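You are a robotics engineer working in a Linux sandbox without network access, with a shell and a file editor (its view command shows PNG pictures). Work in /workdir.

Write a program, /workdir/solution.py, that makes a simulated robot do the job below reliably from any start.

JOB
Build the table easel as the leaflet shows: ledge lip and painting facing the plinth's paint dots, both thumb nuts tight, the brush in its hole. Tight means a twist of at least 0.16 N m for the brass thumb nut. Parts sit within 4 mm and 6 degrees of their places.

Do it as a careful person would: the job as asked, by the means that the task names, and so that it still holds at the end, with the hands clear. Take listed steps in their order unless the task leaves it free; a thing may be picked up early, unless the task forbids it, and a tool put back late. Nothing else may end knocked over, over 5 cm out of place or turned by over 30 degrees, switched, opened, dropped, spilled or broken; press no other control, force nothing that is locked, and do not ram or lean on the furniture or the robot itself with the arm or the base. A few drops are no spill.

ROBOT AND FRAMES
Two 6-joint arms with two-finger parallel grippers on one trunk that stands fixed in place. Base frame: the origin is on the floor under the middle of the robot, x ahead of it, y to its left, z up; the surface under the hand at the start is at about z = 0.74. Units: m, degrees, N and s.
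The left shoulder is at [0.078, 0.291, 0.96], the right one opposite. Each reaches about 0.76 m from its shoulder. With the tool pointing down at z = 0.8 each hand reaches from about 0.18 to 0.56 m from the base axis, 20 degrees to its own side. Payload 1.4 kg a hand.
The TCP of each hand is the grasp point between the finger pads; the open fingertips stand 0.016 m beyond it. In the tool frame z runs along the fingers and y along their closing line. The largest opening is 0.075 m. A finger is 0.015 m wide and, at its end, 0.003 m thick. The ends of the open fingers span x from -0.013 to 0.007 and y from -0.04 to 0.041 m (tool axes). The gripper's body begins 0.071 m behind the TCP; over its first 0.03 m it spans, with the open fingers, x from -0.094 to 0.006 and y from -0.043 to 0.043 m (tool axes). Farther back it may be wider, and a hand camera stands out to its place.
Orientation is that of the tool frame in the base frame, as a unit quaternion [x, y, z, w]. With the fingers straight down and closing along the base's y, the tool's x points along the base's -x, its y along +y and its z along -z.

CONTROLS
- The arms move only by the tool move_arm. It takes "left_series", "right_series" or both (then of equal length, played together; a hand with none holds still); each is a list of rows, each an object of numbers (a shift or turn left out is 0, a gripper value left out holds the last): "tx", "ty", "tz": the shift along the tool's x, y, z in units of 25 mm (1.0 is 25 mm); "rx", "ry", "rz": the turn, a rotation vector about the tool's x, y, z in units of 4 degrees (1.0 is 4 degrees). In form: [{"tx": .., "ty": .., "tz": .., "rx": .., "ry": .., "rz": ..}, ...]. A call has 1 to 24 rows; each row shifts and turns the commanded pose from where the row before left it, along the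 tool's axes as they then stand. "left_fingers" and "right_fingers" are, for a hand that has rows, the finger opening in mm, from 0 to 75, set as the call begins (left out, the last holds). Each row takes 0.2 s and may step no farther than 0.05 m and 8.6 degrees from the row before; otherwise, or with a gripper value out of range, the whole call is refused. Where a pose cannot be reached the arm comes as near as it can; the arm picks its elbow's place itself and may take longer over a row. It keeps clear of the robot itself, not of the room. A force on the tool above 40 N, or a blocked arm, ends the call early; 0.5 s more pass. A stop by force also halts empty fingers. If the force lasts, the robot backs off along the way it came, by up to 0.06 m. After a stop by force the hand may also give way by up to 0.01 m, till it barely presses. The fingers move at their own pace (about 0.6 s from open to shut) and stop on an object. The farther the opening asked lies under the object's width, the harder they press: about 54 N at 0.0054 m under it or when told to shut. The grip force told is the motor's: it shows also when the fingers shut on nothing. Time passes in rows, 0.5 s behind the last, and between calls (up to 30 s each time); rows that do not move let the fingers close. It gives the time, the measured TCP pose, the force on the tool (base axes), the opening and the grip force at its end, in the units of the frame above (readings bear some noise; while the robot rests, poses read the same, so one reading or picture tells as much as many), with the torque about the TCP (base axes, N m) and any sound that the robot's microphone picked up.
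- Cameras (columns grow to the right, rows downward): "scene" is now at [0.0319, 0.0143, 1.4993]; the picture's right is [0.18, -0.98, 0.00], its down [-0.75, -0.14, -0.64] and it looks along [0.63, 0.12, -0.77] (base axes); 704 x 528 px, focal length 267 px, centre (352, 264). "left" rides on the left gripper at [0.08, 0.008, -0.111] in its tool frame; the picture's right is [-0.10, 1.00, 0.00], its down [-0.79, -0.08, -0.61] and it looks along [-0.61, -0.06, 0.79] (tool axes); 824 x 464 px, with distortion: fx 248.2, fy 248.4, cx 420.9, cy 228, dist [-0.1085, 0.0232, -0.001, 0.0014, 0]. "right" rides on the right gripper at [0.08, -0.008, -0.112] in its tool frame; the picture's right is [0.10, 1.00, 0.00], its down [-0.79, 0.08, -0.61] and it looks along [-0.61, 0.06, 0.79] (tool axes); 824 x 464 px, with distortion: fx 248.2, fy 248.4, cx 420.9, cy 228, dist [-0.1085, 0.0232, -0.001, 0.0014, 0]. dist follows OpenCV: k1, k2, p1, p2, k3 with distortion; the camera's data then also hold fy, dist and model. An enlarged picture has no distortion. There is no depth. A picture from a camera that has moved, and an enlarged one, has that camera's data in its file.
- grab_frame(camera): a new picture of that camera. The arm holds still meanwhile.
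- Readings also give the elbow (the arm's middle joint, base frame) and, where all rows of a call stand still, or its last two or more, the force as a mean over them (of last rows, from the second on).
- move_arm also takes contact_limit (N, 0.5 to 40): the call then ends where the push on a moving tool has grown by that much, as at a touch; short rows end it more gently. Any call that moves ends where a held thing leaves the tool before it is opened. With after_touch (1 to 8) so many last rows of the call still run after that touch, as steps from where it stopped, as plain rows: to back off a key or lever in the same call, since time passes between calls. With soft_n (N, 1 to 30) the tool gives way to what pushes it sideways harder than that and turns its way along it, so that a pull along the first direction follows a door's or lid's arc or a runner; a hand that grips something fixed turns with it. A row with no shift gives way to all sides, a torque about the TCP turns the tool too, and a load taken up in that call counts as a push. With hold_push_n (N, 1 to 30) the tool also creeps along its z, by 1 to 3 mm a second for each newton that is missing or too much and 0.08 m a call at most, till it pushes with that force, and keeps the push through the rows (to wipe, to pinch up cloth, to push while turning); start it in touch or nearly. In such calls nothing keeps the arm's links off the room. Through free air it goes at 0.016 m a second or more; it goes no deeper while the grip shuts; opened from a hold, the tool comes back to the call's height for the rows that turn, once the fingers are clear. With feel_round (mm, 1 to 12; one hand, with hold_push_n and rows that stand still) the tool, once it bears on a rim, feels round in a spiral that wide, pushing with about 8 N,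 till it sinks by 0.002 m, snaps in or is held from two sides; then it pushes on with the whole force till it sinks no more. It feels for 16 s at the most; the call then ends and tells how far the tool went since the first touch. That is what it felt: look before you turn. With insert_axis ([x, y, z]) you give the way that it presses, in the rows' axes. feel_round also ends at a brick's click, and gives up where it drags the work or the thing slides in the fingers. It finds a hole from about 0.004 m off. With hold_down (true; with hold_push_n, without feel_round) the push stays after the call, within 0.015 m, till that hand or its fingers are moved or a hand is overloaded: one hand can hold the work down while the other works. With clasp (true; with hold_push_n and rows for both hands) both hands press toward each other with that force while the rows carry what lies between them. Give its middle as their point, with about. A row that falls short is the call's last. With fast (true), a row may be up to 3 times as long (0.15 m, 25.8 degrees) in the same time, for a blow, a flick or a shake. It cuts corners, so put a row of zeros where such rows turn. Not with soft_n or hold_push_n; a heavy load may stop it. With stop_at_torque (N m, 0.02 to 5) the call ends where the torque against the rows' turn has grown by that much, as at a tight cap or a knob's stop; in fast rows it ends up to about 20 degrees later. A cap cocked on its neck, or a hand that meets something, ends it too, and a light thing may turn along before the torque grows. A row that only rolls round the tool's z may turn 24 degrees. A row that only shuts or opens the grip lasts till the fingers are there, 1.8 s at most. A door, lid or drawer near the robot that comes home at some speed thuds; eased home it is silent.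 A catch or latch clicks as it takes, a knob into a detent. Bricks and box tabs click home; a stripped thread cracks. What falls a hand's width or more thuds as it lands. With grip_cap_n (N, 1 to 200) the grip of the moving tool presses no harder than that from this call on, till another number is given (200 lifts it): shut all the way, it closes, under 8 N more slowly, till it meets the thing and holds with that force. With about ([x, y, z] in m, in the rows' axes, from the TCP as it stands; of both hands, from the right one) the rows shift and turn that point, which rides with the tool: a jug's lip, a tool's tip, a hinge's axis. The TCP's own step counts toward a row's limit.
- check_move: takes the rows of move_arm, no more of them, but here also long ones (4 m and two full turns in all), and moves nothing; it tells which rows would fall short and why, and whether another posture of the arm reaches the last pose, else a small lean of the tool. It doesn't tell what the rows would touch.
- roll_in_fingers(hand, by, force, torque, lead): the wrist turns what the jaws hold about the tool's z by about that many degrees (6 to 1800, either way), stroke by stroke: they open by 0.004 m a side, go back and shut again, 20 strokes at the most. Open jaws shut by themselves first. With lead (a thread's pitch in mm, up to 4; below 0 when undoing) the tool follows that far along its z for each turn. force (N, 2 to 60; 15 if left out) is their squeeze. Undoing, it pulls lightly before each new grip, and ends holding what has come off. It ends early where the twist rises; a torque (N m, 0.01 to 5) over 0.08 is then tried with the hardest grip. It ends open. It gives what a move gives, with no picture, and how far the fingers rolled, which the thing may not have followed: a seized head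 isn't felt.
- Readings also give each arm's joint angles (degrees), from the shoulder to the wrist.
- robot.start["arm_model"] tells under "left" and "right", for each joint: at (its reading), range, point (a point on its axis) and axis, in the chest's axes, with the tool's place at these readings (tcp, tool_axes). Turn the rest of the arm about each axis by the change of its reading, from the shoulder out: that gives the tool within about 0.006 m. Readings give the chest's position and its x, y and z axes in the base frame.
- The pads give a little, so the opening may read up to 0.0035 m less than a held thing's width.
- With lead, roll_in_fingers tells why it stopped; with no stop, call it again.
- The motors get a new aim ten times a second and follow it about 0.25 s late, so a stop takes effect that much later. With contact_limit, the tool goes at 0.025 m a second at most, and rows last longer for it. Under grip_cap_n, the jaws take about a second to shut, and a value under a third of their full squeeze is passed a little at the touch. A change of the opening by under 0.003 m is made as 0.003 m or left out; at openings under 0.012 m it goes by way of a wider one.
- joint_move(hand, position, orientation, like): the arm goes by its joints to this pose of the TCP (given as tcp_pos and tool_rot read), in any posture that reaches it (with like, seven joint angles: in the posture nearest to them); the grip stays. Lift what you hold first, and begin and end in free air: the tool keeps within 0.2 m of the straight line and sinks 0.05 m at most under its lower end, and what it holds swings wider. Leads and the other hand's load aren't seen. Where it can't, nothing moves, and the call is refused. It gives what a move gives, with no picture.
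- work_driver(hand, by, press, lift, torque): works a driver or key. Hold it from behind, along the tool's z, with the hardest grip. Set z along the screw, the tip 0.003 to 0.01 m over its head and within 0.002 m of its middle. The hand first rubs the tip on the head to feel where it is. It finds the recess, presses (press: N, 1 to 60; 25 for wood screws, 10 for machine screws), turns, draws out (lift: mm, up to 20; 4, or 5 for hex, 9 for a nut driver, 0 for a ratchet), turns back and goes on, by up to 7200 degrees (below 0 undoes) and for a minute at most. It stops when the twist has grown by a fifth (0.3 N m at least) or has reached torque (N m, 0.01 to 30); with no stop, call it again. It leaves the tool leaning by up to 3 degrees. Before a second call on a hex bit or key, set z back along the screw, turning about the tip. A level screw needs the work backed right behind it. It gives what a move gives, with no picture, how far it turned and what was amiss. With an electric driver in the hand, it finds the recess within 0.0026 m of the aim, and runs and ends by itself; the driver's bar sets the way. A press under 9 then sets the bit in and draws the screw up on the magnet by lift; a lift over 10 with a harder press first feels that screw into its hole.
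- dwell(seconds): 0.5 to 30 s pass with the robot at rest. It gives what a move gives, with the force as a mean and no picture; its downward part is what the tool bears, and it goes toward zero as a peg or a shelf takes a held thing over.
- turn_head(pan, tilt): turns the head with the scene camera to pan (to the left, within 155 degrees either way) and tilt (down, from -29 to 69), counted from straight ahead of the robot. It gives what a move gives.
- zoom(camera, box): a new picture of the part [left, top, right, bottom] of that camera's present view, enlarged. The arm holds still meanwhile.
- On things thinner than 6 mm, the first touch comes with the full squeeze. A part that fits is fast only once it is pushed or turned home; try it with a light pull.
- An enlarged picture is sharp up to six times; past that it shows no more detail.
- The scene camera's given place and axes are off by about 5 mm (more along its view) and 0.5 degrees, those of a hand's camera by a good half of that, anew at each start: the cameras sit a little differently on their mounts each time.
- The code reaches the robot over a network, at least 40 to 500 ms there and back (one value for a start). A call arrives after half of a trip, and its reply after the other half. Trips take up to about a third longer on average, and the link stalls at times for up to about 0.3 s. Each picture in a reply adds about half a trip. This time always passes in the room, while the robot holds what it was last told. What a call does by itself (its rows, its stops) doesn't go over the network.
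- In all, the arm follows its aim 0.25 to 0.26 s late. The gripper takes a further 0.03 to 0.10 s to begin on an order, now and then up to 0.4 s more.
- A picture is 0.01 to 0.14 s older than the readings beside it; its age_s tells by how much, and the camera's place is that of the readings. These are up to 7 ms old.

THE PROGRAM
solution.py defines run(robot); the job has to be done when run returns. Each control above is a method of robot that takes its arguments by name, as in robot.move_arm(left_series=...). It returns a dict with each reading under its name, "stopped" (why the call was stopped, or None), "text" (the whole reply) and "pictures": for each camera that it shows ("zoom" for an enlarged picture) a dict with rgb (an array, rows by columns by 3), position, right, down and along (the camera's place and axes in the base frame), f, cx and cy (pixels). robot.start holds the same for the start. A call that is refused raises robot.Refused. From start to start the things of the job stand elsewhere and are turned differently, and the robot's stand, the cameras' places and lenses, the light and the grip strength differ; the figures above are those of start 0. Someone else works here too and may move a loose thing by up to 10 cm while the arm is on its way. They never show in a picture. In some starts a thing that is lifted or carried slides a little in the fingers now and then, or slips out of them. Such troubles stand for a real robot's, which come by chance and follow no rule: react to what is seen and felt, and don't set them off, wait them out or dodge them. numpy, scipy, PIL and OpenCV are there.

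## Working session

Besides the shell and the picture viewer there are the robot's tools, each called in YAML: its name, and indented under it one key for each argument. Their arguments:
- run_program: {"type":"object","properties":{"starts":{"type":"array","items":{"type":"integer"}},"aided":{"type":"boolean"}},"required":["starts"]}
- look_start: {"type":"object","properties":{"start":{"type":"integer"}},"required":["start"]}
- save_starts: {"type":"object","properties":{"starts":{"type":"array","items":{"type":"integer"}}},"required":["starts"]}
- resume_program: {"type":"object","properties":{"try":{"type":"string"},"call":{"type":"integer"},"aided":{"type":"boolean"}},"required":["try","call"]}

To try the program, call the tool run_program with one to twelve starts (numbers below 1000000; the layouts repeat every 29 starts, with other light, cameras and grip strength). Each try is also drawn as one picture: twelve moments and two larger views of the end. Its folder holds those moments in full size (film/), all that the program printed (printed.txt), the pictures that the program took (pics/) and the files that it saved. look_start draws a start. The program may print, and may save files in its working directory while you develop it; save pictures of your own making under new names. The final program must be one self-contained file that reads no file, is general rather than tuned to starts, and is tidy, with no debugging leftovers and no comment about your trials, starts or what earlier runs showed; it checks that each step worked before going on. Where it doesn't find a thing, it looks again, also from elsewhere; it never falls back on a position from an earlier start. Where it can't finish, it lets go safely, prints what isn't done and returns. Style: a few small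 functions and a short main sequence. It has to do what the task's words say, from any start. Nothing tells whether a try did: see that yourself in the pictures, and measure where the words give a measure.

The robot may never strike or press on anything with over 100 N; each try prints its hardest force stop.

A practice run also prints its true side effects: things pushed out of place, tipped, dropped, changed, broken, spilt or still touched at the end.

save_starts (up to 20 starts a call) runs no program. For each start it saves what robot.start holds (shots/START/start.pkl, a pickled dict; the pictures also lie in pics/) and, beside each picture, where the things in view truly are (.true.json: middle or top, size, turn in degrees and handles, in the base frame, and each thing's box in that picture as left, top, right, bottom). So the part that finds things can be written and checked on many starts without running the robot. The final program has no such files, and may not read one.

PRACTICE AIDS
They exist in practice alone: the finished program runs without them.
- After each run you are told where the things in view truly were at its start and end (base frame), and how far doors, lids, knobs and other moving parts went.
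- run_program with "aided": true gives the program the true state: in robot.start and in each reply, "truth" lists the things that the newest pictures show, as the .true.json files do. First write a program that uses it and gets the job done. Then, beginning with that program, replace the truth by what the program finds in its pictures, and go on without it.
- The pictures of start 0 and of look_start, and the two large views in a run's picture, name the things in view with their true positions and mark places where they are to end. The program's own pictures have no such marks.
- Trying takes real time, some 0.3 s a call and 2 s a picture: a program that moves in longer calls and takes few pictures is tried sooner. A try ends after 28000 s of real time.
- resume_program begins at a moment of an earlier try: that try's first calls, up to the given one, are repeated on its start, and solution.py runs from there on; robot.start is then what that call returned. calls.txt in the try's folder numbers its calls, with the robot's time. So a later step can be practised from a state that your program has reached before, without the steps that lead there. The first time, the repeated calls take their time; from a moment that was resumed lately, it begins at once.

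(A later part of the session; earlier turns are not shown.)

```bash
cd /workdir; for r in 145 146 148 149 150 154 156 159; do echo "== $r"; grep "TROUBLE\|REPLY\|SIDE\|side \|HANDED\|SETDOWN\|FLIPPED\|RIGHTED\|PICKED\|Error" runs/045_start$r/log.txt | cut -c1-200 | sed 's/^\[[0-9]* [0-9]*s\]//' | awk '/side /{printf "%s ", $2; next}{print}'; done
```

```text
== 145
 PICKED nut left w 26.4 [-0.6 -1.1 11.1]
 HANDED nut right w 26.4 [1.4 -0.3 11.6] 0.7297064846978287
 SETDOWN nut [339.1 103.4 747.5 0.0 0.0 121.5]
 SETDOWN nut [339.1 103.4 747.5 0.0 0.0 121.5]
 FLIPPED on purpose
0.66 0.65 0.66 0.59 0.63 0.59  SIDE nut tilt 179
 PICKED nut right w 26.9 [-0.3 -0.6 -10.0]
 HANDED nut left w 26.9 [0.7 3.2 14.0] 4.06936820453825
 SETDOWN nut [354.7 150.3 747.5 0.0 0.0 150.3]
 SETDOWN nut [354.7 150.3 747.5 0.0 0.0 150.3]
 RIGHTED
0.38 0.39 0.38 0.71 0.70 0.69  SIDE nut tilt 1
 PICKED nut left w 26.9 [-0.2 -0.0 10.6]
 SETDOWN nut [356.5 135.9 747.5 -0.0 -0.0 -170.8]
 PICKED clamp bar left w 31.2 [-0.0 1.3 7.3]
 HANDED clamp bar right w 31.4 [0.5 -29.6 8.4] 0.28243078586973525
 SETDOWN clamp bar [468.4 -375.5 747.6 0.0 0.0 75.7]
 SETDOWN clamp bar [468.4 -375.5 747.6 0.0 0.0 75.7]
 FLIPPED on purpose
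0.71 0.71 0.71 0.71 0.71 0.70  SIDE clamp bar tilt 179
 PICKED clamp bar right w 31.2 [0.7 1.3 -11.4]
 HANDED clamp bar left w 31.2 [0.2 -29.9 8.9] 4.479935867131417
 SETDOWN clamp bar [370.6 638.5 747.6 0.0 0.0 108.3]
 SETDOWN clamp bar [370.6 638.5 747.6 0.0 0.0 108.3]
 RIGHTED
0.46 0.40 0.38 0.62 0.60 0.58  SIDE clamp bar tilt 2
 PICKED clamp bar left w 31.2 [0.0 0.0 10.7]
 SETDOWN clamp bar [368.3 642.4 747.6 0.0 0.0 74.5]
 PICKED upright right w 15.1 [0.4 7.7 27.5]
 HANDED upright left w 15.1 [3.7 0.1 -21.1] 99.78614211126406
 HANDED upright right w 15.1 [0.5 8.4 40.0] 50.33618318357807
 TROUBLE there is no room to set the upright down ['attempt', 'pass_upright', 'set_down', 'set_down']
 HANDED upright left w 15.1 [3.5 -0.0 -20.9] 99.58606180839125
 TROUBLE there is no room to set the upright down ['attempt', 'recover', 'set_down', 'set_down']
 HANDED upright right w 15.1 [0.4 8.3 42.3] 50.03092970528468
 TROUBLE there is no room to set the upright down ['attempt', 'recover', 'set_down', 'set_down']
 TROUBLE there is no room to set the upright down ['_run_module_as_main', '_run_code', '<module>', 'run', 'attempt']
== 146
 PICKED nut right w 26.4 [0.2 -0.5 10.6]
 HANDED nut left w 26.0 [2.8 -0.8 13.9] 13.787402313998655
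 SETDOWN nut [345.4 24.6 747.5 0.0 0.0 98.3]
 SETDOWN nut [345.4 24.6 747.5 0.0 0.0 98.3]
 FLIPPED on purpose
0.70 0.71 0.70 0.66 0.62 0.65  SIDE nut tilt 179
 PICKED nut right w 26.4 [-1.0 0.6 -10.2]
 HANDED nut left w 26.4 [-0.9 -0.6 11.7] 0.55639242788871
 SETDOWN nut [339.0 38.3 747.5 -0.0 -0.0 -163.8]
 SETDOWN nut [339.0 38.3 747.5 -0.0 -0.0 -163.8]
 RIGHTED
0.46 0.45 0.45 0.70 0.70 0.69  SIDE nut tilt 0
 PICKED nut right w 26.4 [0.0 -0.8 12.0]
 SETDOWN nut [348.8 25.8 747.5 0.0 0.0 -66.9]
 PICKED clamp bar left w 31.2 [0.2 0.3 6.8]
 HANDED clamp bar right w 31.2 [0.1 -30.6 9.0] 1.8748222524775713
 SETDOWN clamp bar [286.2 8.7 747.6 0.0 0.0 178.4]
 SETDOWN clamp bar [286.2 8.7 747.6 0.0 0.0 178.4]
 FLIPPED on purpose
0.72 0.71 0.72 0.74 0.74 0.74  SIDE clamp bar tilt 179
 PICKED clamp bar right w 31.2 [0.4 0.3 -11.8]
    REPLY move_arm stopped in row 9 (right hand): the held thing left the tool; the commanded pose is now the {} [('right', [45.0, 29.5, 0.0, 92.7, 38.8, 65.8, 3.6], [0.5, 0.2, 0.0])]
 TROUBLE the right arm stopped: stopped in row 9 (right hand): the held thing left the tool; the commanded pose is now the measured one ['travel', 'follow', '_t', 'trace', 'send', 'call']
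0.91 0.89 0.90 0.89 0.91 0.85  SIDE clamp bar tilt 176
 PICKED clamp bar right w 31.2 [-0.6 -0.8 -11.4]
 HANDED clamp bar left w 31.2 [-0.3 30.8 8.9] 4.901752246971768
 SETDOWN clamp bar [292.6 -42.3 747.6 0.0 0.0 174.5]
 SETDOWN clamp bar [292.6 -42.3 747.6 0.0 0.0 174.5]
 RIGHTED
0.49 0.49 0.49 0.83 0.84 0.84  SIDE clamp bar tilt 1
 PICKED clamp bar left w 31.2 [-0.2 0.4 11.5]
 SETDOWN clamp bar [300.0 33.2 747.6 0.0 0.0 172.0]
 PICKED upright right w 15.2 [0.0 6.9 26.4]
 HANDED upright left w 15.2 [4.0 -0.3 -18.8] 99.72833246516674
 HANDED upright right w 15.2 [0.1 7.9 41.8] 49.3527487796722
 TROUBLE there is no room to set the upright down ['attempt', 'pass_upright', 'set_down', 'set_down']
 SETDOWN upright [591.7 -17.4 748.0 90.0 -1.6 -1.6]
 PICKED upright right w 15.2 [0.1 6.5 25.1]
 HANDED upright left w 15.2 [3.9 -0.2 -20.6] 99.88645808526553
 HANDED upright right w 15.2 [0.3 8.5 41.6] 49.30144706801477
 TROUBLE there is no room to set the upright down ['attempt', 'pass_upright', 'set_down', 'set_down']
 HANDED upright left w 15.2 [4.3 -0.2 -19.9] 99.98459006887315
 TROUBLE there is no room to set the upright down ['attempt', 'recover', 'set_down', 'set_down']
 TROUBLE there is no room to set the upright down ['_run_module_as_main', '_run_code', '<module>', 'run', 'attempt']
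== 148
 PICKED nut right w 26.2 [-3.2 1.7 9.6]
 HANDED nut left w 26.2 [-1.0 1.5 11.9] 7.907023068262106
 SETDOWN nut [350.3 2.3 747.5 0.0 0.0 -44.0]
 SETDOWN nut [350.3 2.3 747.5 0.0 0.0 -44.0]
 FLIPPED on purpose
0.69 0.67 0.68 0.72 0.70 0.70  SIDE nut tilt 1
 PICKED nut right w 27.0 [-0.3 1.5 11.3]
 SETDOWN nut [357.3 -15.4 747.5 0.0 0.0 36.4]
 RIGHTED
0.70 0.72 0.71 0.59 0.58 0.59  SIDE nut tilt 178
 PICKED nut right w 26.2 [-0.8 1.2 -11.5]
 HANDED nut left w 26.2 [0.0 0.1 11.8] 0.16373352958649434
 SETDOWN nut [364.1 9.5 747.5 -0.0 -0.0 -165.9]
 SETDOWN nut [364.1 9.5 747.5 -0.0 -0.0 -165.9]
 PICKED clamp bar left w 31.2 [-0.0 -2.0 7.4]
 HANDED clamp bar right w 31.2 [-0.2 -29.9 6.4] 5.963027976407261
 TROUBLE there is no room to set the clamp bar down ['attempt', 'turn_over', 'set_down', 'set_down']
 TROUBLE the clamp bar cannot change hands ['set_down', 'hand_over', 'plan_meeting']
 TROUBLE the clamp bar cannot change hands ['set_down', 'hand_over', 'plan_meeting']
 TROUBLE the clamp bar cannot change hands ['_run_module_as_main', '_run_code', '<module>', 'run', 'attempt']
    REPLY move_arm None {'heard': 'thud'} [('right', [-3.5, -6.1, 0.0, 112.4, 23.9, 23.7, 104.4], [0.2, -0.6, 1.1])]
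 TROUBLE the nut was not where it had been ['run', 'attempt', 'right', 'pick']
0.46 0.41 0.44 0.75 0.74 0.75  SIDE nut tilt 59
 PICKED nut right w 26.2 [-3.0 10.8 7.7]
 SETDOWN nut [356.1 -9.3 747.5 0.0 0.0 110.3]
 RIGHTED
0.45 0.46 0.44 0.54 0.52 0.58  SIDE nut tilt 41
 PICKED nut right w 27.0 [0.0 9.5 10.8]
 PICKED nut right w 27.0 [0.0 9.5 10.8]
 SETDOWN nut [350.7 -6.3 747.5 0.0 0.0 49.9]
 PICKED upright right w 15.2 [-0.1 8.2 27.8]
 HANDED upright left w 14.8 [3.4 -0.0 -21.3] 100.35979964616877
 TROUBLE no free way for the right arm ['set_down', 'hand_over', 'park', 'go', 'route']
 TROUBLE no free way for the right arm ['set_down', 'hand_over', 'park', 'go', 'route']
 HANDED upright right w 15.2 [-0.1 8.1 42.3] 49.35459084759279
 TROUBLE there is no room to set the upright down ['attempt', 'recover', 'set_down', 'set_down']
 TROUBLE there is no room to set the upright down ['_run_module_as_main', '_run_code', '<module>', 'run', 'attempt']
== 149
 PICKED nut right w 26.7 [1.2 -0.2 11.9]
 HANDED nut left w 26.7 [-0.0 -2.1 12.3] 7.948087044307158
 SETDOWN nut [307.2 159.8 747.5 0.0 0.0 -11.2]
 SETDOWN nut [307.2 159.8 747.5 0.0 0.0 -11.2]
 FLIPPED on purpose
0.75 0.74 0.75 0.61 0.60 0.57  SIDE nut tilt 179
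 PICKED nut right w 26.7 [-0.8 -0.4 -10.4]
 HANDED nut left w 26.7 [-0.2 -1.6 12.6] 0.42793194401863843
 SETDOWN nut [312.0 140.0 747.5 0.0 0.0 179.3]
 SETDOWN nut [312.0 140.0 747.5 0.0 0.0 179.3]
 RIGHTED
0.45 0.45 0.45 0.87 0.88 0.86  SIDE nut tilt 0
 PICKED nut left w 26.4 [0.0 0.1 11.4]
 SETDOWN nut [302.7 145.0 747.5 0.0 0.0 -85.7]
 PICKED clamp bar left w 31.3 [-0.1 0.1 7.0]
 HANDED clamp bar right w 31.3 [0.2 31.4 8.1] 3.6730959236745377
 SETDOWN clamp bar [273.8 -47.5 747.6 0.0 0.0 -2.8]
 SETDOWN clamp bar [273.8 -47.5 747.6 0.0 0.0 -2.8]
 FLIPPED on purpose
0.89 0.90 0.90 0.84 0.84 0.85  SIDE clamp bar tilt 179
 PICKED clamp bar right w 31.0 [0.4 0.6 -8.0]
 HANDED clamp bar left w 31.3 [-0.1 25.6 8.7] 2.446881370793051
 SETDOWN clamp bar [247.1 -22.2 747.6 -0.0 -0.0 -171.1]
 SETDOWN clamp bar [247.1 -22.2 747.6 -0.0 -0.0 -171.1]
 RIGHTED
0.52 0.51 0.52 0.81 0.76 0.75  SIDE clamp bar tilt 0
 PICKED clamp bar right w 31.0 [-0.1 -1.3 9.7]
 SETDOWN clamp bar [235.2 -35.4 747.6 -0.0 -0.0 -177.9]
 PICKED upright right w 15.2 [-0.3 8.8 25.5]
 PICKED upright right w 15.2 [-0.3 8.8 25.5]
 HANDED upright left w 15.2 [3.6 -0.1 -20.4] 100.09339322779577
 HANDED upright right w 15.2 [-0.3 7.6 40.6] 49.940649478821115
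 SETDOWN upright [523.1 -86.0 748.0 89.9 5.3 5.3]
 SETDOWN upright [523.1 -86.0 748.0 89.9 5.3 5.3]
== 150
 PICKED nut left w 26.9 [-3.1 -3.0 9.4]
 HANDED nut right w 26.4 [-1.7 -1.8 11.6] 13.932303427770023
 SETDOWN nut [362.3 -24.7 747.5 0.0 0.0 4.1]
 SETDOWN nut [362.3 -24.7 747.5 0.0 0.0 4.1]
 FLIPPED on purpose
 TROUBLE the nut was not where it had been ['run', 'attempt', 'right', 'pick']
0.74 0.73 0.77 0.68 0.69 0.67  SIDE nut tilt 179
 PICKED nut left w 26.9 [-0.2 0.4 -8.7]
 HANDED nut right w 26.9 [-0.4 -0.6 11.2] 8.196520695953183
 SETDOWN nut [356.8 -7.2 747.5 0.0 0.0 31.3]
 SETDOWN nut [356.8 -7.2 747.5 0.0 0.0 31.3]
 RIGHTED
0.41 0.41 0.41 0.71 0.67 0.71  SIDE nut tilt 0
 PICKED nut right w 26.9 [-0.1 -0.1 11.8]
 SETDOWN nut [356.6 -6.3 747.5 0.0 0.0 132.4]
 PICKED clamp bar left w 31.2 [0.1 -0.3 7.1]
 HANDED clamp bar right w 31.2 [-0.3 -29.4 7.8] 0.42523170631076823
 TROUBLE there is no room to set the clamp bar down ['attempt', 'turn_over', 'set_down', 'set_down']
 SETDOWN clamp bar [296.8 -5.0 747.6 0.0 0.0 171.2]
 PICKED clamp bar right w 31.2 [-0.1 -0.8 13.9]
 HANDED clamp bar left w 31.2 [0.2 -30.1 7.9] 0.11684669054901065
 SETDOWN clamp bar [439.2 499.9 747.6 0.0 0.0 79.3]
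 SETDOWN clamp bar [439.2 499.9 747.6 0.0 0.0 79.3]
 FLIPPED on purpose
0.35 0.39 0.40 0.72 0.66 0.67  SIDE clamp bar tilt 0
 PICKED clamp bar left w 31.2 [0.1 -0.7 12.6]
 SETDOWN clamp bar [480.2 498.0 747.6 0.0 0.0 96.6]
 RIGHTED
0.65 0.65 0.65 0.81 0.81 0.81  SIDE clamp bar tilt 29
 PICKED clamp bar left w 31.2 [0.1 6.2 10.3]
 SETDOWN clamp bar [304.7 21.1 747.6 0.0 0.0 -12.1]
 PICKED upright right w 15.1 [-0.1 8.5 26.9]
 HANDED upright left w 15.1 [3.6 -0.2 -19.1] 100.44007925427087
 HANDED upright right w 15.1 [-0.2 8.4 41.6] 50.24730135989665
 TROUBLE there is no room to set the upright down ['attempt', 'pass_upright', 'set_down', 'set_down']
 HANDED upright left w 15.1 [3.6 -0.1 -19.5] 91.53747273001956
 TROUBLE there is no room to set the upright down ['attempt', 'recover', 'set_down', 'set_down']
 HANDED upright right w 15.1 [-0.2 7.8 40.9] 49.51661988587841
 TROUBLE there is no room to set the upright down ['attempt', 'recover', 'set_down', 'set_down']
 TROUBLE there is no room to set the upright down ['_run_module_as_main', '_run_code', '<module>', 'run', 'attempt']
== 154
 PICKED nut right w 26.6 [2.9 -2.9 11.0]
 PICKED nut right w 26.6 [2.9 -2.9 11.0]
 HANDED nut left w 26.3 [1.7 -0.9 11.8] 8.534793354364353
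 SETDOWN nut [255.0 111.9 747.5 0.0 0.0 143.2]
 SETDOWN nut [255.0 111.9 747.5 0.0 0.0 143.2]
 FLIPPED on purpose
0.70 0.72 0.71 0.56 0.54 0.65  SIDE nut tilt 179
 PICKED nut right w 26.0 [0.1 1.0 -8.0]
 HANDED nut left w 26.3 [2.6 -0.5 10.9] 13.89460372882948
 SETDOWN nut [251.0 111.8 747.5 0.0 0.0 116.4]
 SETDOWN nut [251.0 111.8 747.5 0.0 0.0 116.4]
 RIGHTED
0.42 0.42 0.43 0.83 0.83 0.83  SIDE nut tilt 0
 PICKED nut right w 26.0 [0.9 -0.9 10.4]
 SETDOWN nut [255.6 134.8 747.5 0.0 0.0 158.9]
 PICKED clamp bar left w 31.4 [-0.1 1.5 7.3]
 HANDED clamp bar right w 31.4 [0.0 -27.1 7.6] 0.6023428721963171
 SETDOWN clamp bar [489.5 -85.5 747.6 0.0 0.0 177.3]
 SETDOWN clamp bar [489.5 -85.5 747.6 0.0 0.0 177.3]
 FLIPPED on purpose
0.82 0.81 0.82 0.82 0.59 0.70  SIDE clamp bar tilt 159
 PICKED clamp bar right w 34.4 [1.3 4.4 -3.6]
 HANDED clamp bar left w 31.1 [-0.2 -30.4 8.6] 0.16524019656725386
 SETDOWN clamp bar [491.8 83.3 747.6 0.0 0.0 172.5]
 SETDOWN clamp bar [491.8 83.3 747.6 0.0 0.0 172.5]
 RIGHTED
0.48 0.48 0.48 0.91 0.91 0.91  SIDE clamp bar tilt 0
 PICKED clamp bar left w 31.1 [-0.1 -0.5 9.8]
 SETDOWN clamp bar [493.8 134.4 747.6 0.0 0.0 6.5]
 PICKED upright left w 15.1 [0.1 8.1 -3.5]
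 HANDED upright right w 15.4 [0.1 2.0 47.9] 35.691622682504715
 SETDOWN upright [558.2 -87.5 748.0 89.9 -5.5 -5.5]
== 156
    REPLY move_arm stopped in row 6 (right hand): the held thing left the tool; the commanded pose is now the {} [('right', [24.3, 65.5, 0.0, 48.1, 65.4, 91.3, -105.5], [-0.6, -0.2, -2.2])]
 TROUBLE the right arm stopped: stopped in row 6 (right hand): the held thing left the tool; the commanded pose is now the measured one ['line', 'follow', '_t', 'trace', 'send', 'call']
 PICKED nut right w 26.9 [-5.3 1.3 8.6]
 HANDED nut left w 26.9 [-0.7 2.7 10.5] 14.76261214814835
 SETDOWN nut [480.3 228.3 747.5 0.0 0.0 64.5]
 SETDOWN nut [480.3 228.3 747.5 0.0 0.0 64.5]
 FLIPPED on purpose
0.70 0.70 0.70 0.72 0.72 0.72  SIDE nut tilt 0
 PICKED nut left w 26.6 [-0.4 1.0 12.8]
 SETDOWN nut [483.1 207.0 747.5 0.0 0.0 63.3]
 RIGHTED
0.66 0.65 0.65 0.69 0.69 0.71  SIDE nut tilt 1
 PICKED nut left w 26.6 [-0.4 0.8 14.4]
 SETDOWN nut [470.7 162.0 747.5 0.0 0.0 88.1]
 PICKED clamp bar left w 31.2 [-0.1 1.7 7.0]
    REPLY move_arm stopped in row 7 (left hand): the held thing left the tool; the commanded pose is now the  {} [('left', [-34.9, 23.2, 0.0, 97.3, 39.3, 79.4, 18.9], [2.4, 2.0, -0.8])]
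 TROUBLE the left arm stopped: stopped in row 7 (left hand): the held thing left the tool; the commanded pose is now the measured one ['travel', 'follow', '_t', 'trace', 'send', 'call']
ValueError: min() iterable argument is empty
== 159
 TROUBLE the nut was not where it had been ['run', 'attempt', 'turn_over', 'pick']
 PICKED nut right w 26.2 [-1.5 2.8 11.5]
 PICKED nut right w 26.2 [-1.5 2.8 11.5]
 HANDED nut left w 26.2 [-3.2 1.1 11.7] 14.530771535636546
 SETDOWN nut [300.0 51.0 747.5 0.0 0.0 61.9]
 SETDOWN nut [300.0 51.0 747.5 0.0 0.0 61.9]
 FLIPPED on purpose
0.73 0.73 0.72 0.58 0.58 0.59  SIDE nut tilt 179
 PICKED nut right w 26.2 [-1.1 0.1 -9.3]
 HANDED nut left w 26.2 [0.4 -1.5 12.2] 0.052909266871068894
 SETDOWN nut [310.4 51.6 747.5 -0.0 -0.0 -99.3]
 SETDOWN nut [310.4 51.6 747.5 -0.0 -0.0 -99.3]
 RIGHTED
0.40 0.39 0.41 0.80 0.80 0.79  SIDE nut tilt 1
 PICKED nut right w 26.2 [-1.1 0.0 11.9]
 SETDOWN nut [313.2 34.9 747.5 -0.0 -0.0 -178.9]
 PICKED clamp bar left w 31.1 [-0.2 -0.3 7.8]
    REPLY move_arm stopped in row 9 (left hand): the held thing left the tool; the commanded pose is now the  {} [('left', [7.8, 24.5, 0.0, 91.8, 37.9, 63.5, -40.8], [-3.0, 0.8, -1.0])]
 TROUBLE the left arm stopped: stopped in row 9 (left hand): the held thing left the tool; the commanded pose is now the measured one ['travel', 'follow', '_t', 'trace', 'send', 'call']
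ValueError: min() iterable argument is empty
```

```bash
cd /workdir; wc -l src/*.py; cat dev/tidy.sh dev/build.sh; cat src/h_skills.py
```

```text
    92 src/a_geometry.py
   180 src/b_shapes.py
   175 src/c_vision.py
   230 src/d_world.py
   231 src/e_arm.py
   163 src/f_plan.py
   215 src/g_bench.py
   259 src/h_skills.py
   176 src/i_fit.py
   184 src/j_job.py
   147 src/z_debug.py
  2052 total
#!/bin/bash
cd /workdir/src; cat [a-y]_*.py > ../solution.py; python3 -m py_compile ../solution.py && wc -l ../solution.py
#!/bin/bash
cd /workdir/src; cat [a-y]_*.py z_debug.py ${1:+../dev/$1} > ../solution.py; python3 -m py_compile ../solution.py && wc -l ../solution.py
# ---------------------------------------------------------------- taking up and setting down

IN_HAND = np.array([1.5, 0.4, 1.5, 0.8, 1.5, 0.8])  # how a part may lie when it is gripped, in the tool's axes
SLID = np.array([5, 0.3, 5, 0.6, 7, 0.6])  # and how it may slide in the fingers later
WORK_X = 365.0  # the plinth is drawn this near, to bring the whole easel within reach


def room_for(shape, way, margin):
    low, high = np.sort(apply(way, shape.corners), 0)[[0, -1]] + [[-margin], [margin]]
    return Shape(12).solid(box((low[0], high[0]), (low[1], high[1]), (3, 60)))


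class Handler(Bench):
    def choose(self, thing, seat=None, T=None, coming=()):
        """The cost, arm and grasp that are best for taking the thing from where it lies, or from T, to a seat."""
        plans, fixed = [], self.bodies(thing, *self.arms)
        for arm in self.arms:
            costs = pick_costs(arm, thing.kind, thing.pose() if T is None else T, fixed + list(coming))
            costs += 2 * np.maximum(thing.tried[arm.name] - 1, 0)
            usable = np.flatnonzero(np.isfinite(costs))
            if seat is None:
                costs += GRASPS[thing.kind].undercut
            elif len(usable):
                held = GRASPS[thing.kind].held[usable]
                costs[usable] += place_costs(arm, thing.kind, self.plinth.pose() @ seat, held, fixed)[0]
            plans.append((costs.min(), arm, costs.argmin()))
        return min(plans, key=lambda plan: plan[0])

    def pick(self, thing, seat=None, doubting=True):
        """Takes the thing up, if possible in a way that suits the seat. Gives the arm that holds it."""
        cost, arm, grasp = self.choose(thing, seat)
        if np.isinf(cost):
            cost, arm, grasp = self.choose(thing)
        if np.isinf(cost):
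            self.make_room(thing)
            return self.pick(thing, seat)
        grasps = GRASPS[thing.kind]
        thing.tried[arm.name] += norm((grasps.taken - grasps.taken[grasp])[:, :3, :3], axis=(1, 2)) < 0.7
        self.park(self.other(arm))
        arm.fingers(grasps.opening)
        self.go(arm, arm.joints(backed_off(thing.pose() @ grasps.taken[grasp])))
        thing.loosen(2 * NUDGED)
        for distance in (20, 0):
            view = self.look(arm.camera, thing)
            score = self.observe(thing, view)
            if doubting and score < 0.72 and self.reconsider(thing, view, max(score + 0.08, 0.66)):
                return self.pick(thing, seat, False)
            if not score:
                thing.lose()
                self.locate(thing)
                raise Trouble(f'the {thing.kind} was not where it had been')
            tool = backed_off(thing.pose() @ grasps.taken[grasp], distance)
            arm.line(tool, 8)
        arm.settle(tool, 2, [1, 1, 1])
        arm.fingers(0, 10.0 if grasps.skew[grasp] else 200.0)
        if not -4 < arm.width() - grasps.width < 4 + abs(grasps.skew[grasp]) / 2:
            arm.fingers(grasps.opening)
            thing.lose()
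            raise Trouble(f'the {thing.kind} was not gripped')
        lying = inv(arm.pose()) @ thing.pose() @ grasps.taken[grasp]
        arm.held = thing.put(arm.pose() @ shift(lying[0, 3], 0, lying[2, 3]) @ inv(grasps.held[grasp]), IN_HAND, arm)
        lifted = shift(z=35) @ arm.pose()
        if grasps.skew[grasp]:
            with contextlib.suppress(Trouble):
                arm.line(shift(z=-12) @ lifted, 6)
            arm.fingers(0)
        arm.line(lifted, 6)
        self.check_grip(arm)
        if thing.fallen and thing.kind in OVERTURNED:
            self.check_side(arm)
        if thing.kind == 'canvas' and grasps.skew[grasp]:
            self.mind_board(arm.camera, grasps.skew[grasp] / 2)
        return arm

    def make_room(self, thing):
        """Moves away the loose part that keeps the hands from the thing."""
        for other in self.parts:
            if other.known and other.seat is None and 0 < norm((other.pose() - thing.pose())[:3, 3]) < 200:
                other.known = False
                helps = np.isfinite(self.choose(thing)[0])
                other.known = True
                if helps and np.isfinite(self.choose(other)[0]):
                    return self.set_down(self.pick(other), keep_free=[(room_for(thing.shape, UP, 70), thing.pose())])
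        self.fetch(thing)

    def fetch(self, thing):
        """Hooks the shut fingertips behind a thing that cannot be gripped where it lies, and draws it away."""
        def hooks(way):
            corners = apply(thing.pose(), thing.shape.corners)
            tip = corners.mean(0) + way * (((corners - corners.mean(0)) @ way).max() + 10)
            return shift(*tip[:2], corners[:, 2].min() + min(7, np.ptp(corners[:, 2]) / 3)) @ postures @ shift(z=-16)

        fixed, plans = self.bodies(thing, *self.arms), []
        postures = products(pointing(ALL_ROUND, range(0, 66, 8)), turn('z', [0, 90, -90, 110, -110]))
        for way in turn('z', np.arange(0, 360, 22.5))[:, :3, 0]:
            lane = shift(*np.outer(-way, np.arange(10, 71, 10))) @ thing.pose()
            pull = 10 * np.cumprod(clearance([(thing.shape, shift(z=4) @ lane)], fixed, 2.0) > 0).sum()
            if pull >= 30:
                tools, later = hooks(way), min(self.choose(thing, None, lane[pull // 10 - 1])[0], 30)
                for arm in self.arms:
                    costs = strain(arm, [shift(z=35) @ tools, tools, shift(*-pull * way) @ tools], 0, fixed,
                                   abs(postures[:, :3, 1] @ way) > 0.7 * abs(postures[:, :3, 0] @ way))
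                    awkward = abs(norm((lane[0] - arm.shoulder)[:3, 3]) - 420) / 5
                    plans.append((costs.min() + later + awkward - pull / 30, arm, way, pull, costs.argmin()))
        cost, arm, way, pull, best = min(plans, key=lambda plan: plan[0], default=[np.inf] * 5)
        if np.isfinite(cost):
            self.park(self.other(arm))
            arm.fingers(0)
            self.go(arm, arm.joints(shift(z=35) @ hooks(way)[best]))
            self.see(thing, arm.camera)
            arm.settle(hooks(way)[best], 3, [1, 1, 1])
            arm.line(shift(*-pull * way) @ hooks(way)[best], 5)
            arm.line(shift(*5 * way) @ shift(z=45) @ arm.pose())
        thing.lose()
        raise Trouble(f'the {thing.kind} was out of reach')

    def holds(self, arm):
        return arm.held is not None and arm.grips(GRASPS[arm.held.kind].width)

    def check_grip(self, arm):
        """Looks at how the part lies in the fingers, and feels whether it is still there."""
        if not self.holds(arm):
            raise Trouble(f'the {arm.held.kind} slipped out of the fingers')
        view = self.look(arm.camera, arm.held)
        for size in (0.2, 1, 2):
            arm.held.loosen(size * SLID)
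            if self.observe(arm.held, view):
                break

    def check_side(self, arm):
        """Looks whether a part that has fallen was taken up lying on its back."""
        def score(T):
            doubt = spread([3, 3, 3, 5, 5, 3])
            return max(sighting(view, thing, inv(arm.camera.pose()) @ T, doubt, self.screens(thing))[0] for _ in range(3))

        thing, view, (flip, bonus) = arm.held, self.look(arm.camera, arm.held), OVERTURNED[arm.held.kind]
        if score(thing.pose() @ flip) + bonus > score(thing.pose()):
            thing.put(thing.pose() @ flip, [3, 3, 3, 5, 5, 3], arm)
            self.check_grip(arm)

    def release(self, arm):
        thing = arm.held
        arm.relax()
        arm.fingers(GRASPS[thing.kind].width + 14)
        arm.held = None
        return thing.put(thing.pose(), [2, 2, 2, 1, 1, 3])

    def withdraw(self, arm):
        """Draws the empty hand back by the freest way."""
        T = arm.pose()
        ways = np.array([backed_off(T, 50), T @ shift(z=-50), shift(z=50) @ T])
        stages = [T @ twist(part * untwist(inv(T) @ ways)) for part in (0.4, 0.7, 1)]
        solved = [arm.solve(stage) for stage in stages]
        merit = sum(clearance(arm.bodies(q), self.bodies(arm), 6.0) + np.minimum(room, 0) * 3 for q, room in solved)
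        q, room = arm.solve(between(T, ways[merit.argmax()], 8))
        if room[0] > -2:
            with contextlib.suppress(NoWay):
                arm.follow(q[np.cumprod(room > -2, dtype=bool)], 8)

    def free_spots(self, thing, fixed):
        """Poses in which the thing would lie on the table or on a board, with room around it."""
        way = RESTS[thing.kind][0][0]
        low, high = np.sort(apply(way, thing.shape.corners), 0)[[0, -1]]
        x, y, angle = rng.uniform([200, -450, 0], [600, 650, 360], (8000, 3)).T
        spots = shift(x, y, TABLE + rng.choice([0, 8], len(x))) @ turn('z', angle)
        below = apply(spots, box((low[0] - 8, high[0] + 8), (low[1] - 8, high[1] + 8), [-3]))
        borne = np.any([(shape.distance(apply(inv(T), below)) < 0).all(1) for shape, T in fixed], 0)
        spots = spots[borne & (below[..., 0].min(1) > belief.table_front + 15)]
        return spots[clearance([(room_for(thing.shape, way, 18), spots)], fixed, 2.0) > 0] @ shift(z=-low[2]) @ way

    def plan_meeting(self, giver, taker):
        """A pose of the held part in free air at which both hands reach it, and the other hand's pose in the part."""
        thing, grasps, fixed = giver.held, GRASPS[giver.held.kind], self.bodies(giver.held, *self.arms)
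        grip = inv(thing.own())
        apart = np.min([clearance([(hand_shape(opening), grasps.held)], [(hand_shape(grasps.width), grip)], 15.0)
                        for opening in (grasps.width, grasps.opening)], 0)
        effort = np.where(apart > 5, grasps.cost + grasps.undercut - apart / 5, np.inf)
        best = np.argsort(effort)[:24]
        places = pose(rng.uniform([280, -150, 950], [480, 150, 1200], (8000, 3)), Rotation.random(8000, rng))
        places = places[(giver.solve(places @ grip)[1] > 12) & (clearance([(thing.shape, places)], fixed, 50.0) > 45)]
        places = places[strain(giver, [places @ grip, places @ grip @ shift(z=-50)], grasps.opening, fixed) < 0.5]
        tools = products(places, grasps.held[best])
        costs = strain(taker, [tools, tools @ shift(z=-60)], grasps.opening, fixed) + np.tile(effort[best], len(places))
        for i in np.argsort(costs)[:min(100, np.isfinite(costs).sum())]:
            place, links = places[i // len(best)], taker.bodies(taker.joints(tools[[i]]))[:-1]
            if clearance(links, giver.bodies(giver.joints(place @ grip)), 40.0)[0] > 30:
                return place, inv(place) @ tools[i]
        raise Trouble(f'the {thing.kind} cannot change hands')

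    def hand_over(self, giver):
        """Passes the held part to the other hand, which takes it in a way that suits setting it down."""
        thing, taker, grasps = giver.held, self.other(giver), GRASPS[giver.held.kind]
        place, held = self.plan_meeting(giver, taker)
        self.park(taker)
        taker.fingers(grasps.opening)
        self.go(giver, giver.joints(place @ inv(thing.own())))
        self.check_grip(giver)
        self.go(taker, taker.joints(thing.pose() @ held @ shift(z=-60)))
        for distance in (25, 0):
            thing.loosen(np.array([4, 4, 4, 2, 2, 2]))
            self.observe(thing, self.look(taker.camera, thing), tries=4)
            taker.line(thing.pose() @ held @ shift(z=-distance), 8)
        taker.settle(thing.pose() @ held, 2, [1, 1, 1])
        taker.fingers(0)
        if not taker.grips(grasps.width):
            taker.fingers(grasps.opening)
            self.withdraw(taker)
            raise Trouble(f'the {thing.kind} did not change hands')
        taker.held = self.release(giver).put(taker.pose() @ inv(held), 2 * IN_HAND, taker)
        self.withdraw(giver)
        self.check_grip(taker)
        return taker

    def set_down(self, arm, seat=None, keep_free=(), may_pass=True):
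        """Lays the held part on a free spot, if possible one from which it can be taken to its seat."""
        thing, fixed = arm.held, self.bodies(arm.held, *self.arms)
        spots = self.free_spots(thing, fixed + list(keep_free))
        if thing.kind == 'brush':
            fingers = inv(thing.own())[:3, 2]
            spots = spots @ turn('z', -90 - np.degrees(np.arctan2(fingers[1], fingers[0])))
        tools = spots @ inv(thing.own())
        gaps = np.maximum(0, 1.5 + apply(spots, thing.shape.corners)[..., 2].min(1)
                          - apply(tools, hand_shape(GRASPS[thing.kind].width).corners)[..., 2].min(1))
        tools = shift(z=gaps) @ tools
        costs = strain(arm, [tools, backed_off(tools), shift(z=35) @ tools], GRASPS[thing.kind].width + 14, fixed, gaps < 45)
        costs += norm(spots[:, :2, 3] - [WORK_X, self.plinth.pose()[1, 3]], axis=1) / 100
        seat, later = FITTINGS[thing.kind].seats[0] if seat is None else seat, {}
        for i in np.argsort(costs)[:min(25, np.isfinite(costs).sum())]:
            later[i] = min(self.choose(thing, seat, spots[i], keep_free)[0], 20 + self.choose(thing, None, spots[i], keep_free)[0])
            if later[i] < 3 + len(later) / 2:
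                break
        if not later and may_pass:
            return self.set_down(self.hand_over(arm), seat, keep_free, False)
        if not later:
            raise Trouble(f'there is no room to set the {thing.kind} down')
        best = min(later, key=later.get)
        spot = spots[best]
        self.park(self.other(arm))
        self.go(arm, arm.joints(shift(z=35) @ tools[best]))
        self.check_grip(arm)
        arm.line(shift(z=gaps[best] - 4) @ spot @ inv(thing.own()), 4)
        self.release(arm).put(shift(*thing.pose()[:2, 3] - spot[:2, 3]) @ spot, [2, 2, 2, 1, 1, 3])
        self.withdraw(arm)

    def recover(self):
        """Frees the hands after a step that did not work."""
        for arm in self.arms:
            if self.holds(arm):
                self.mind_plinth()
                self.set_down(arm)
            elif arm.held:
                arm.held.fallen = True
                self.release(arm).lose()
            elif 5 < arm.width() < 35 and arm.reply[arm.name + '_grip_force'] > 3:
                arm.fingers(arm.opening + 14)
            if clearance(arm.bodies(arm.q[None]), self.bodies(arm))[0] < 12:
                self.withdraw(arm)
```

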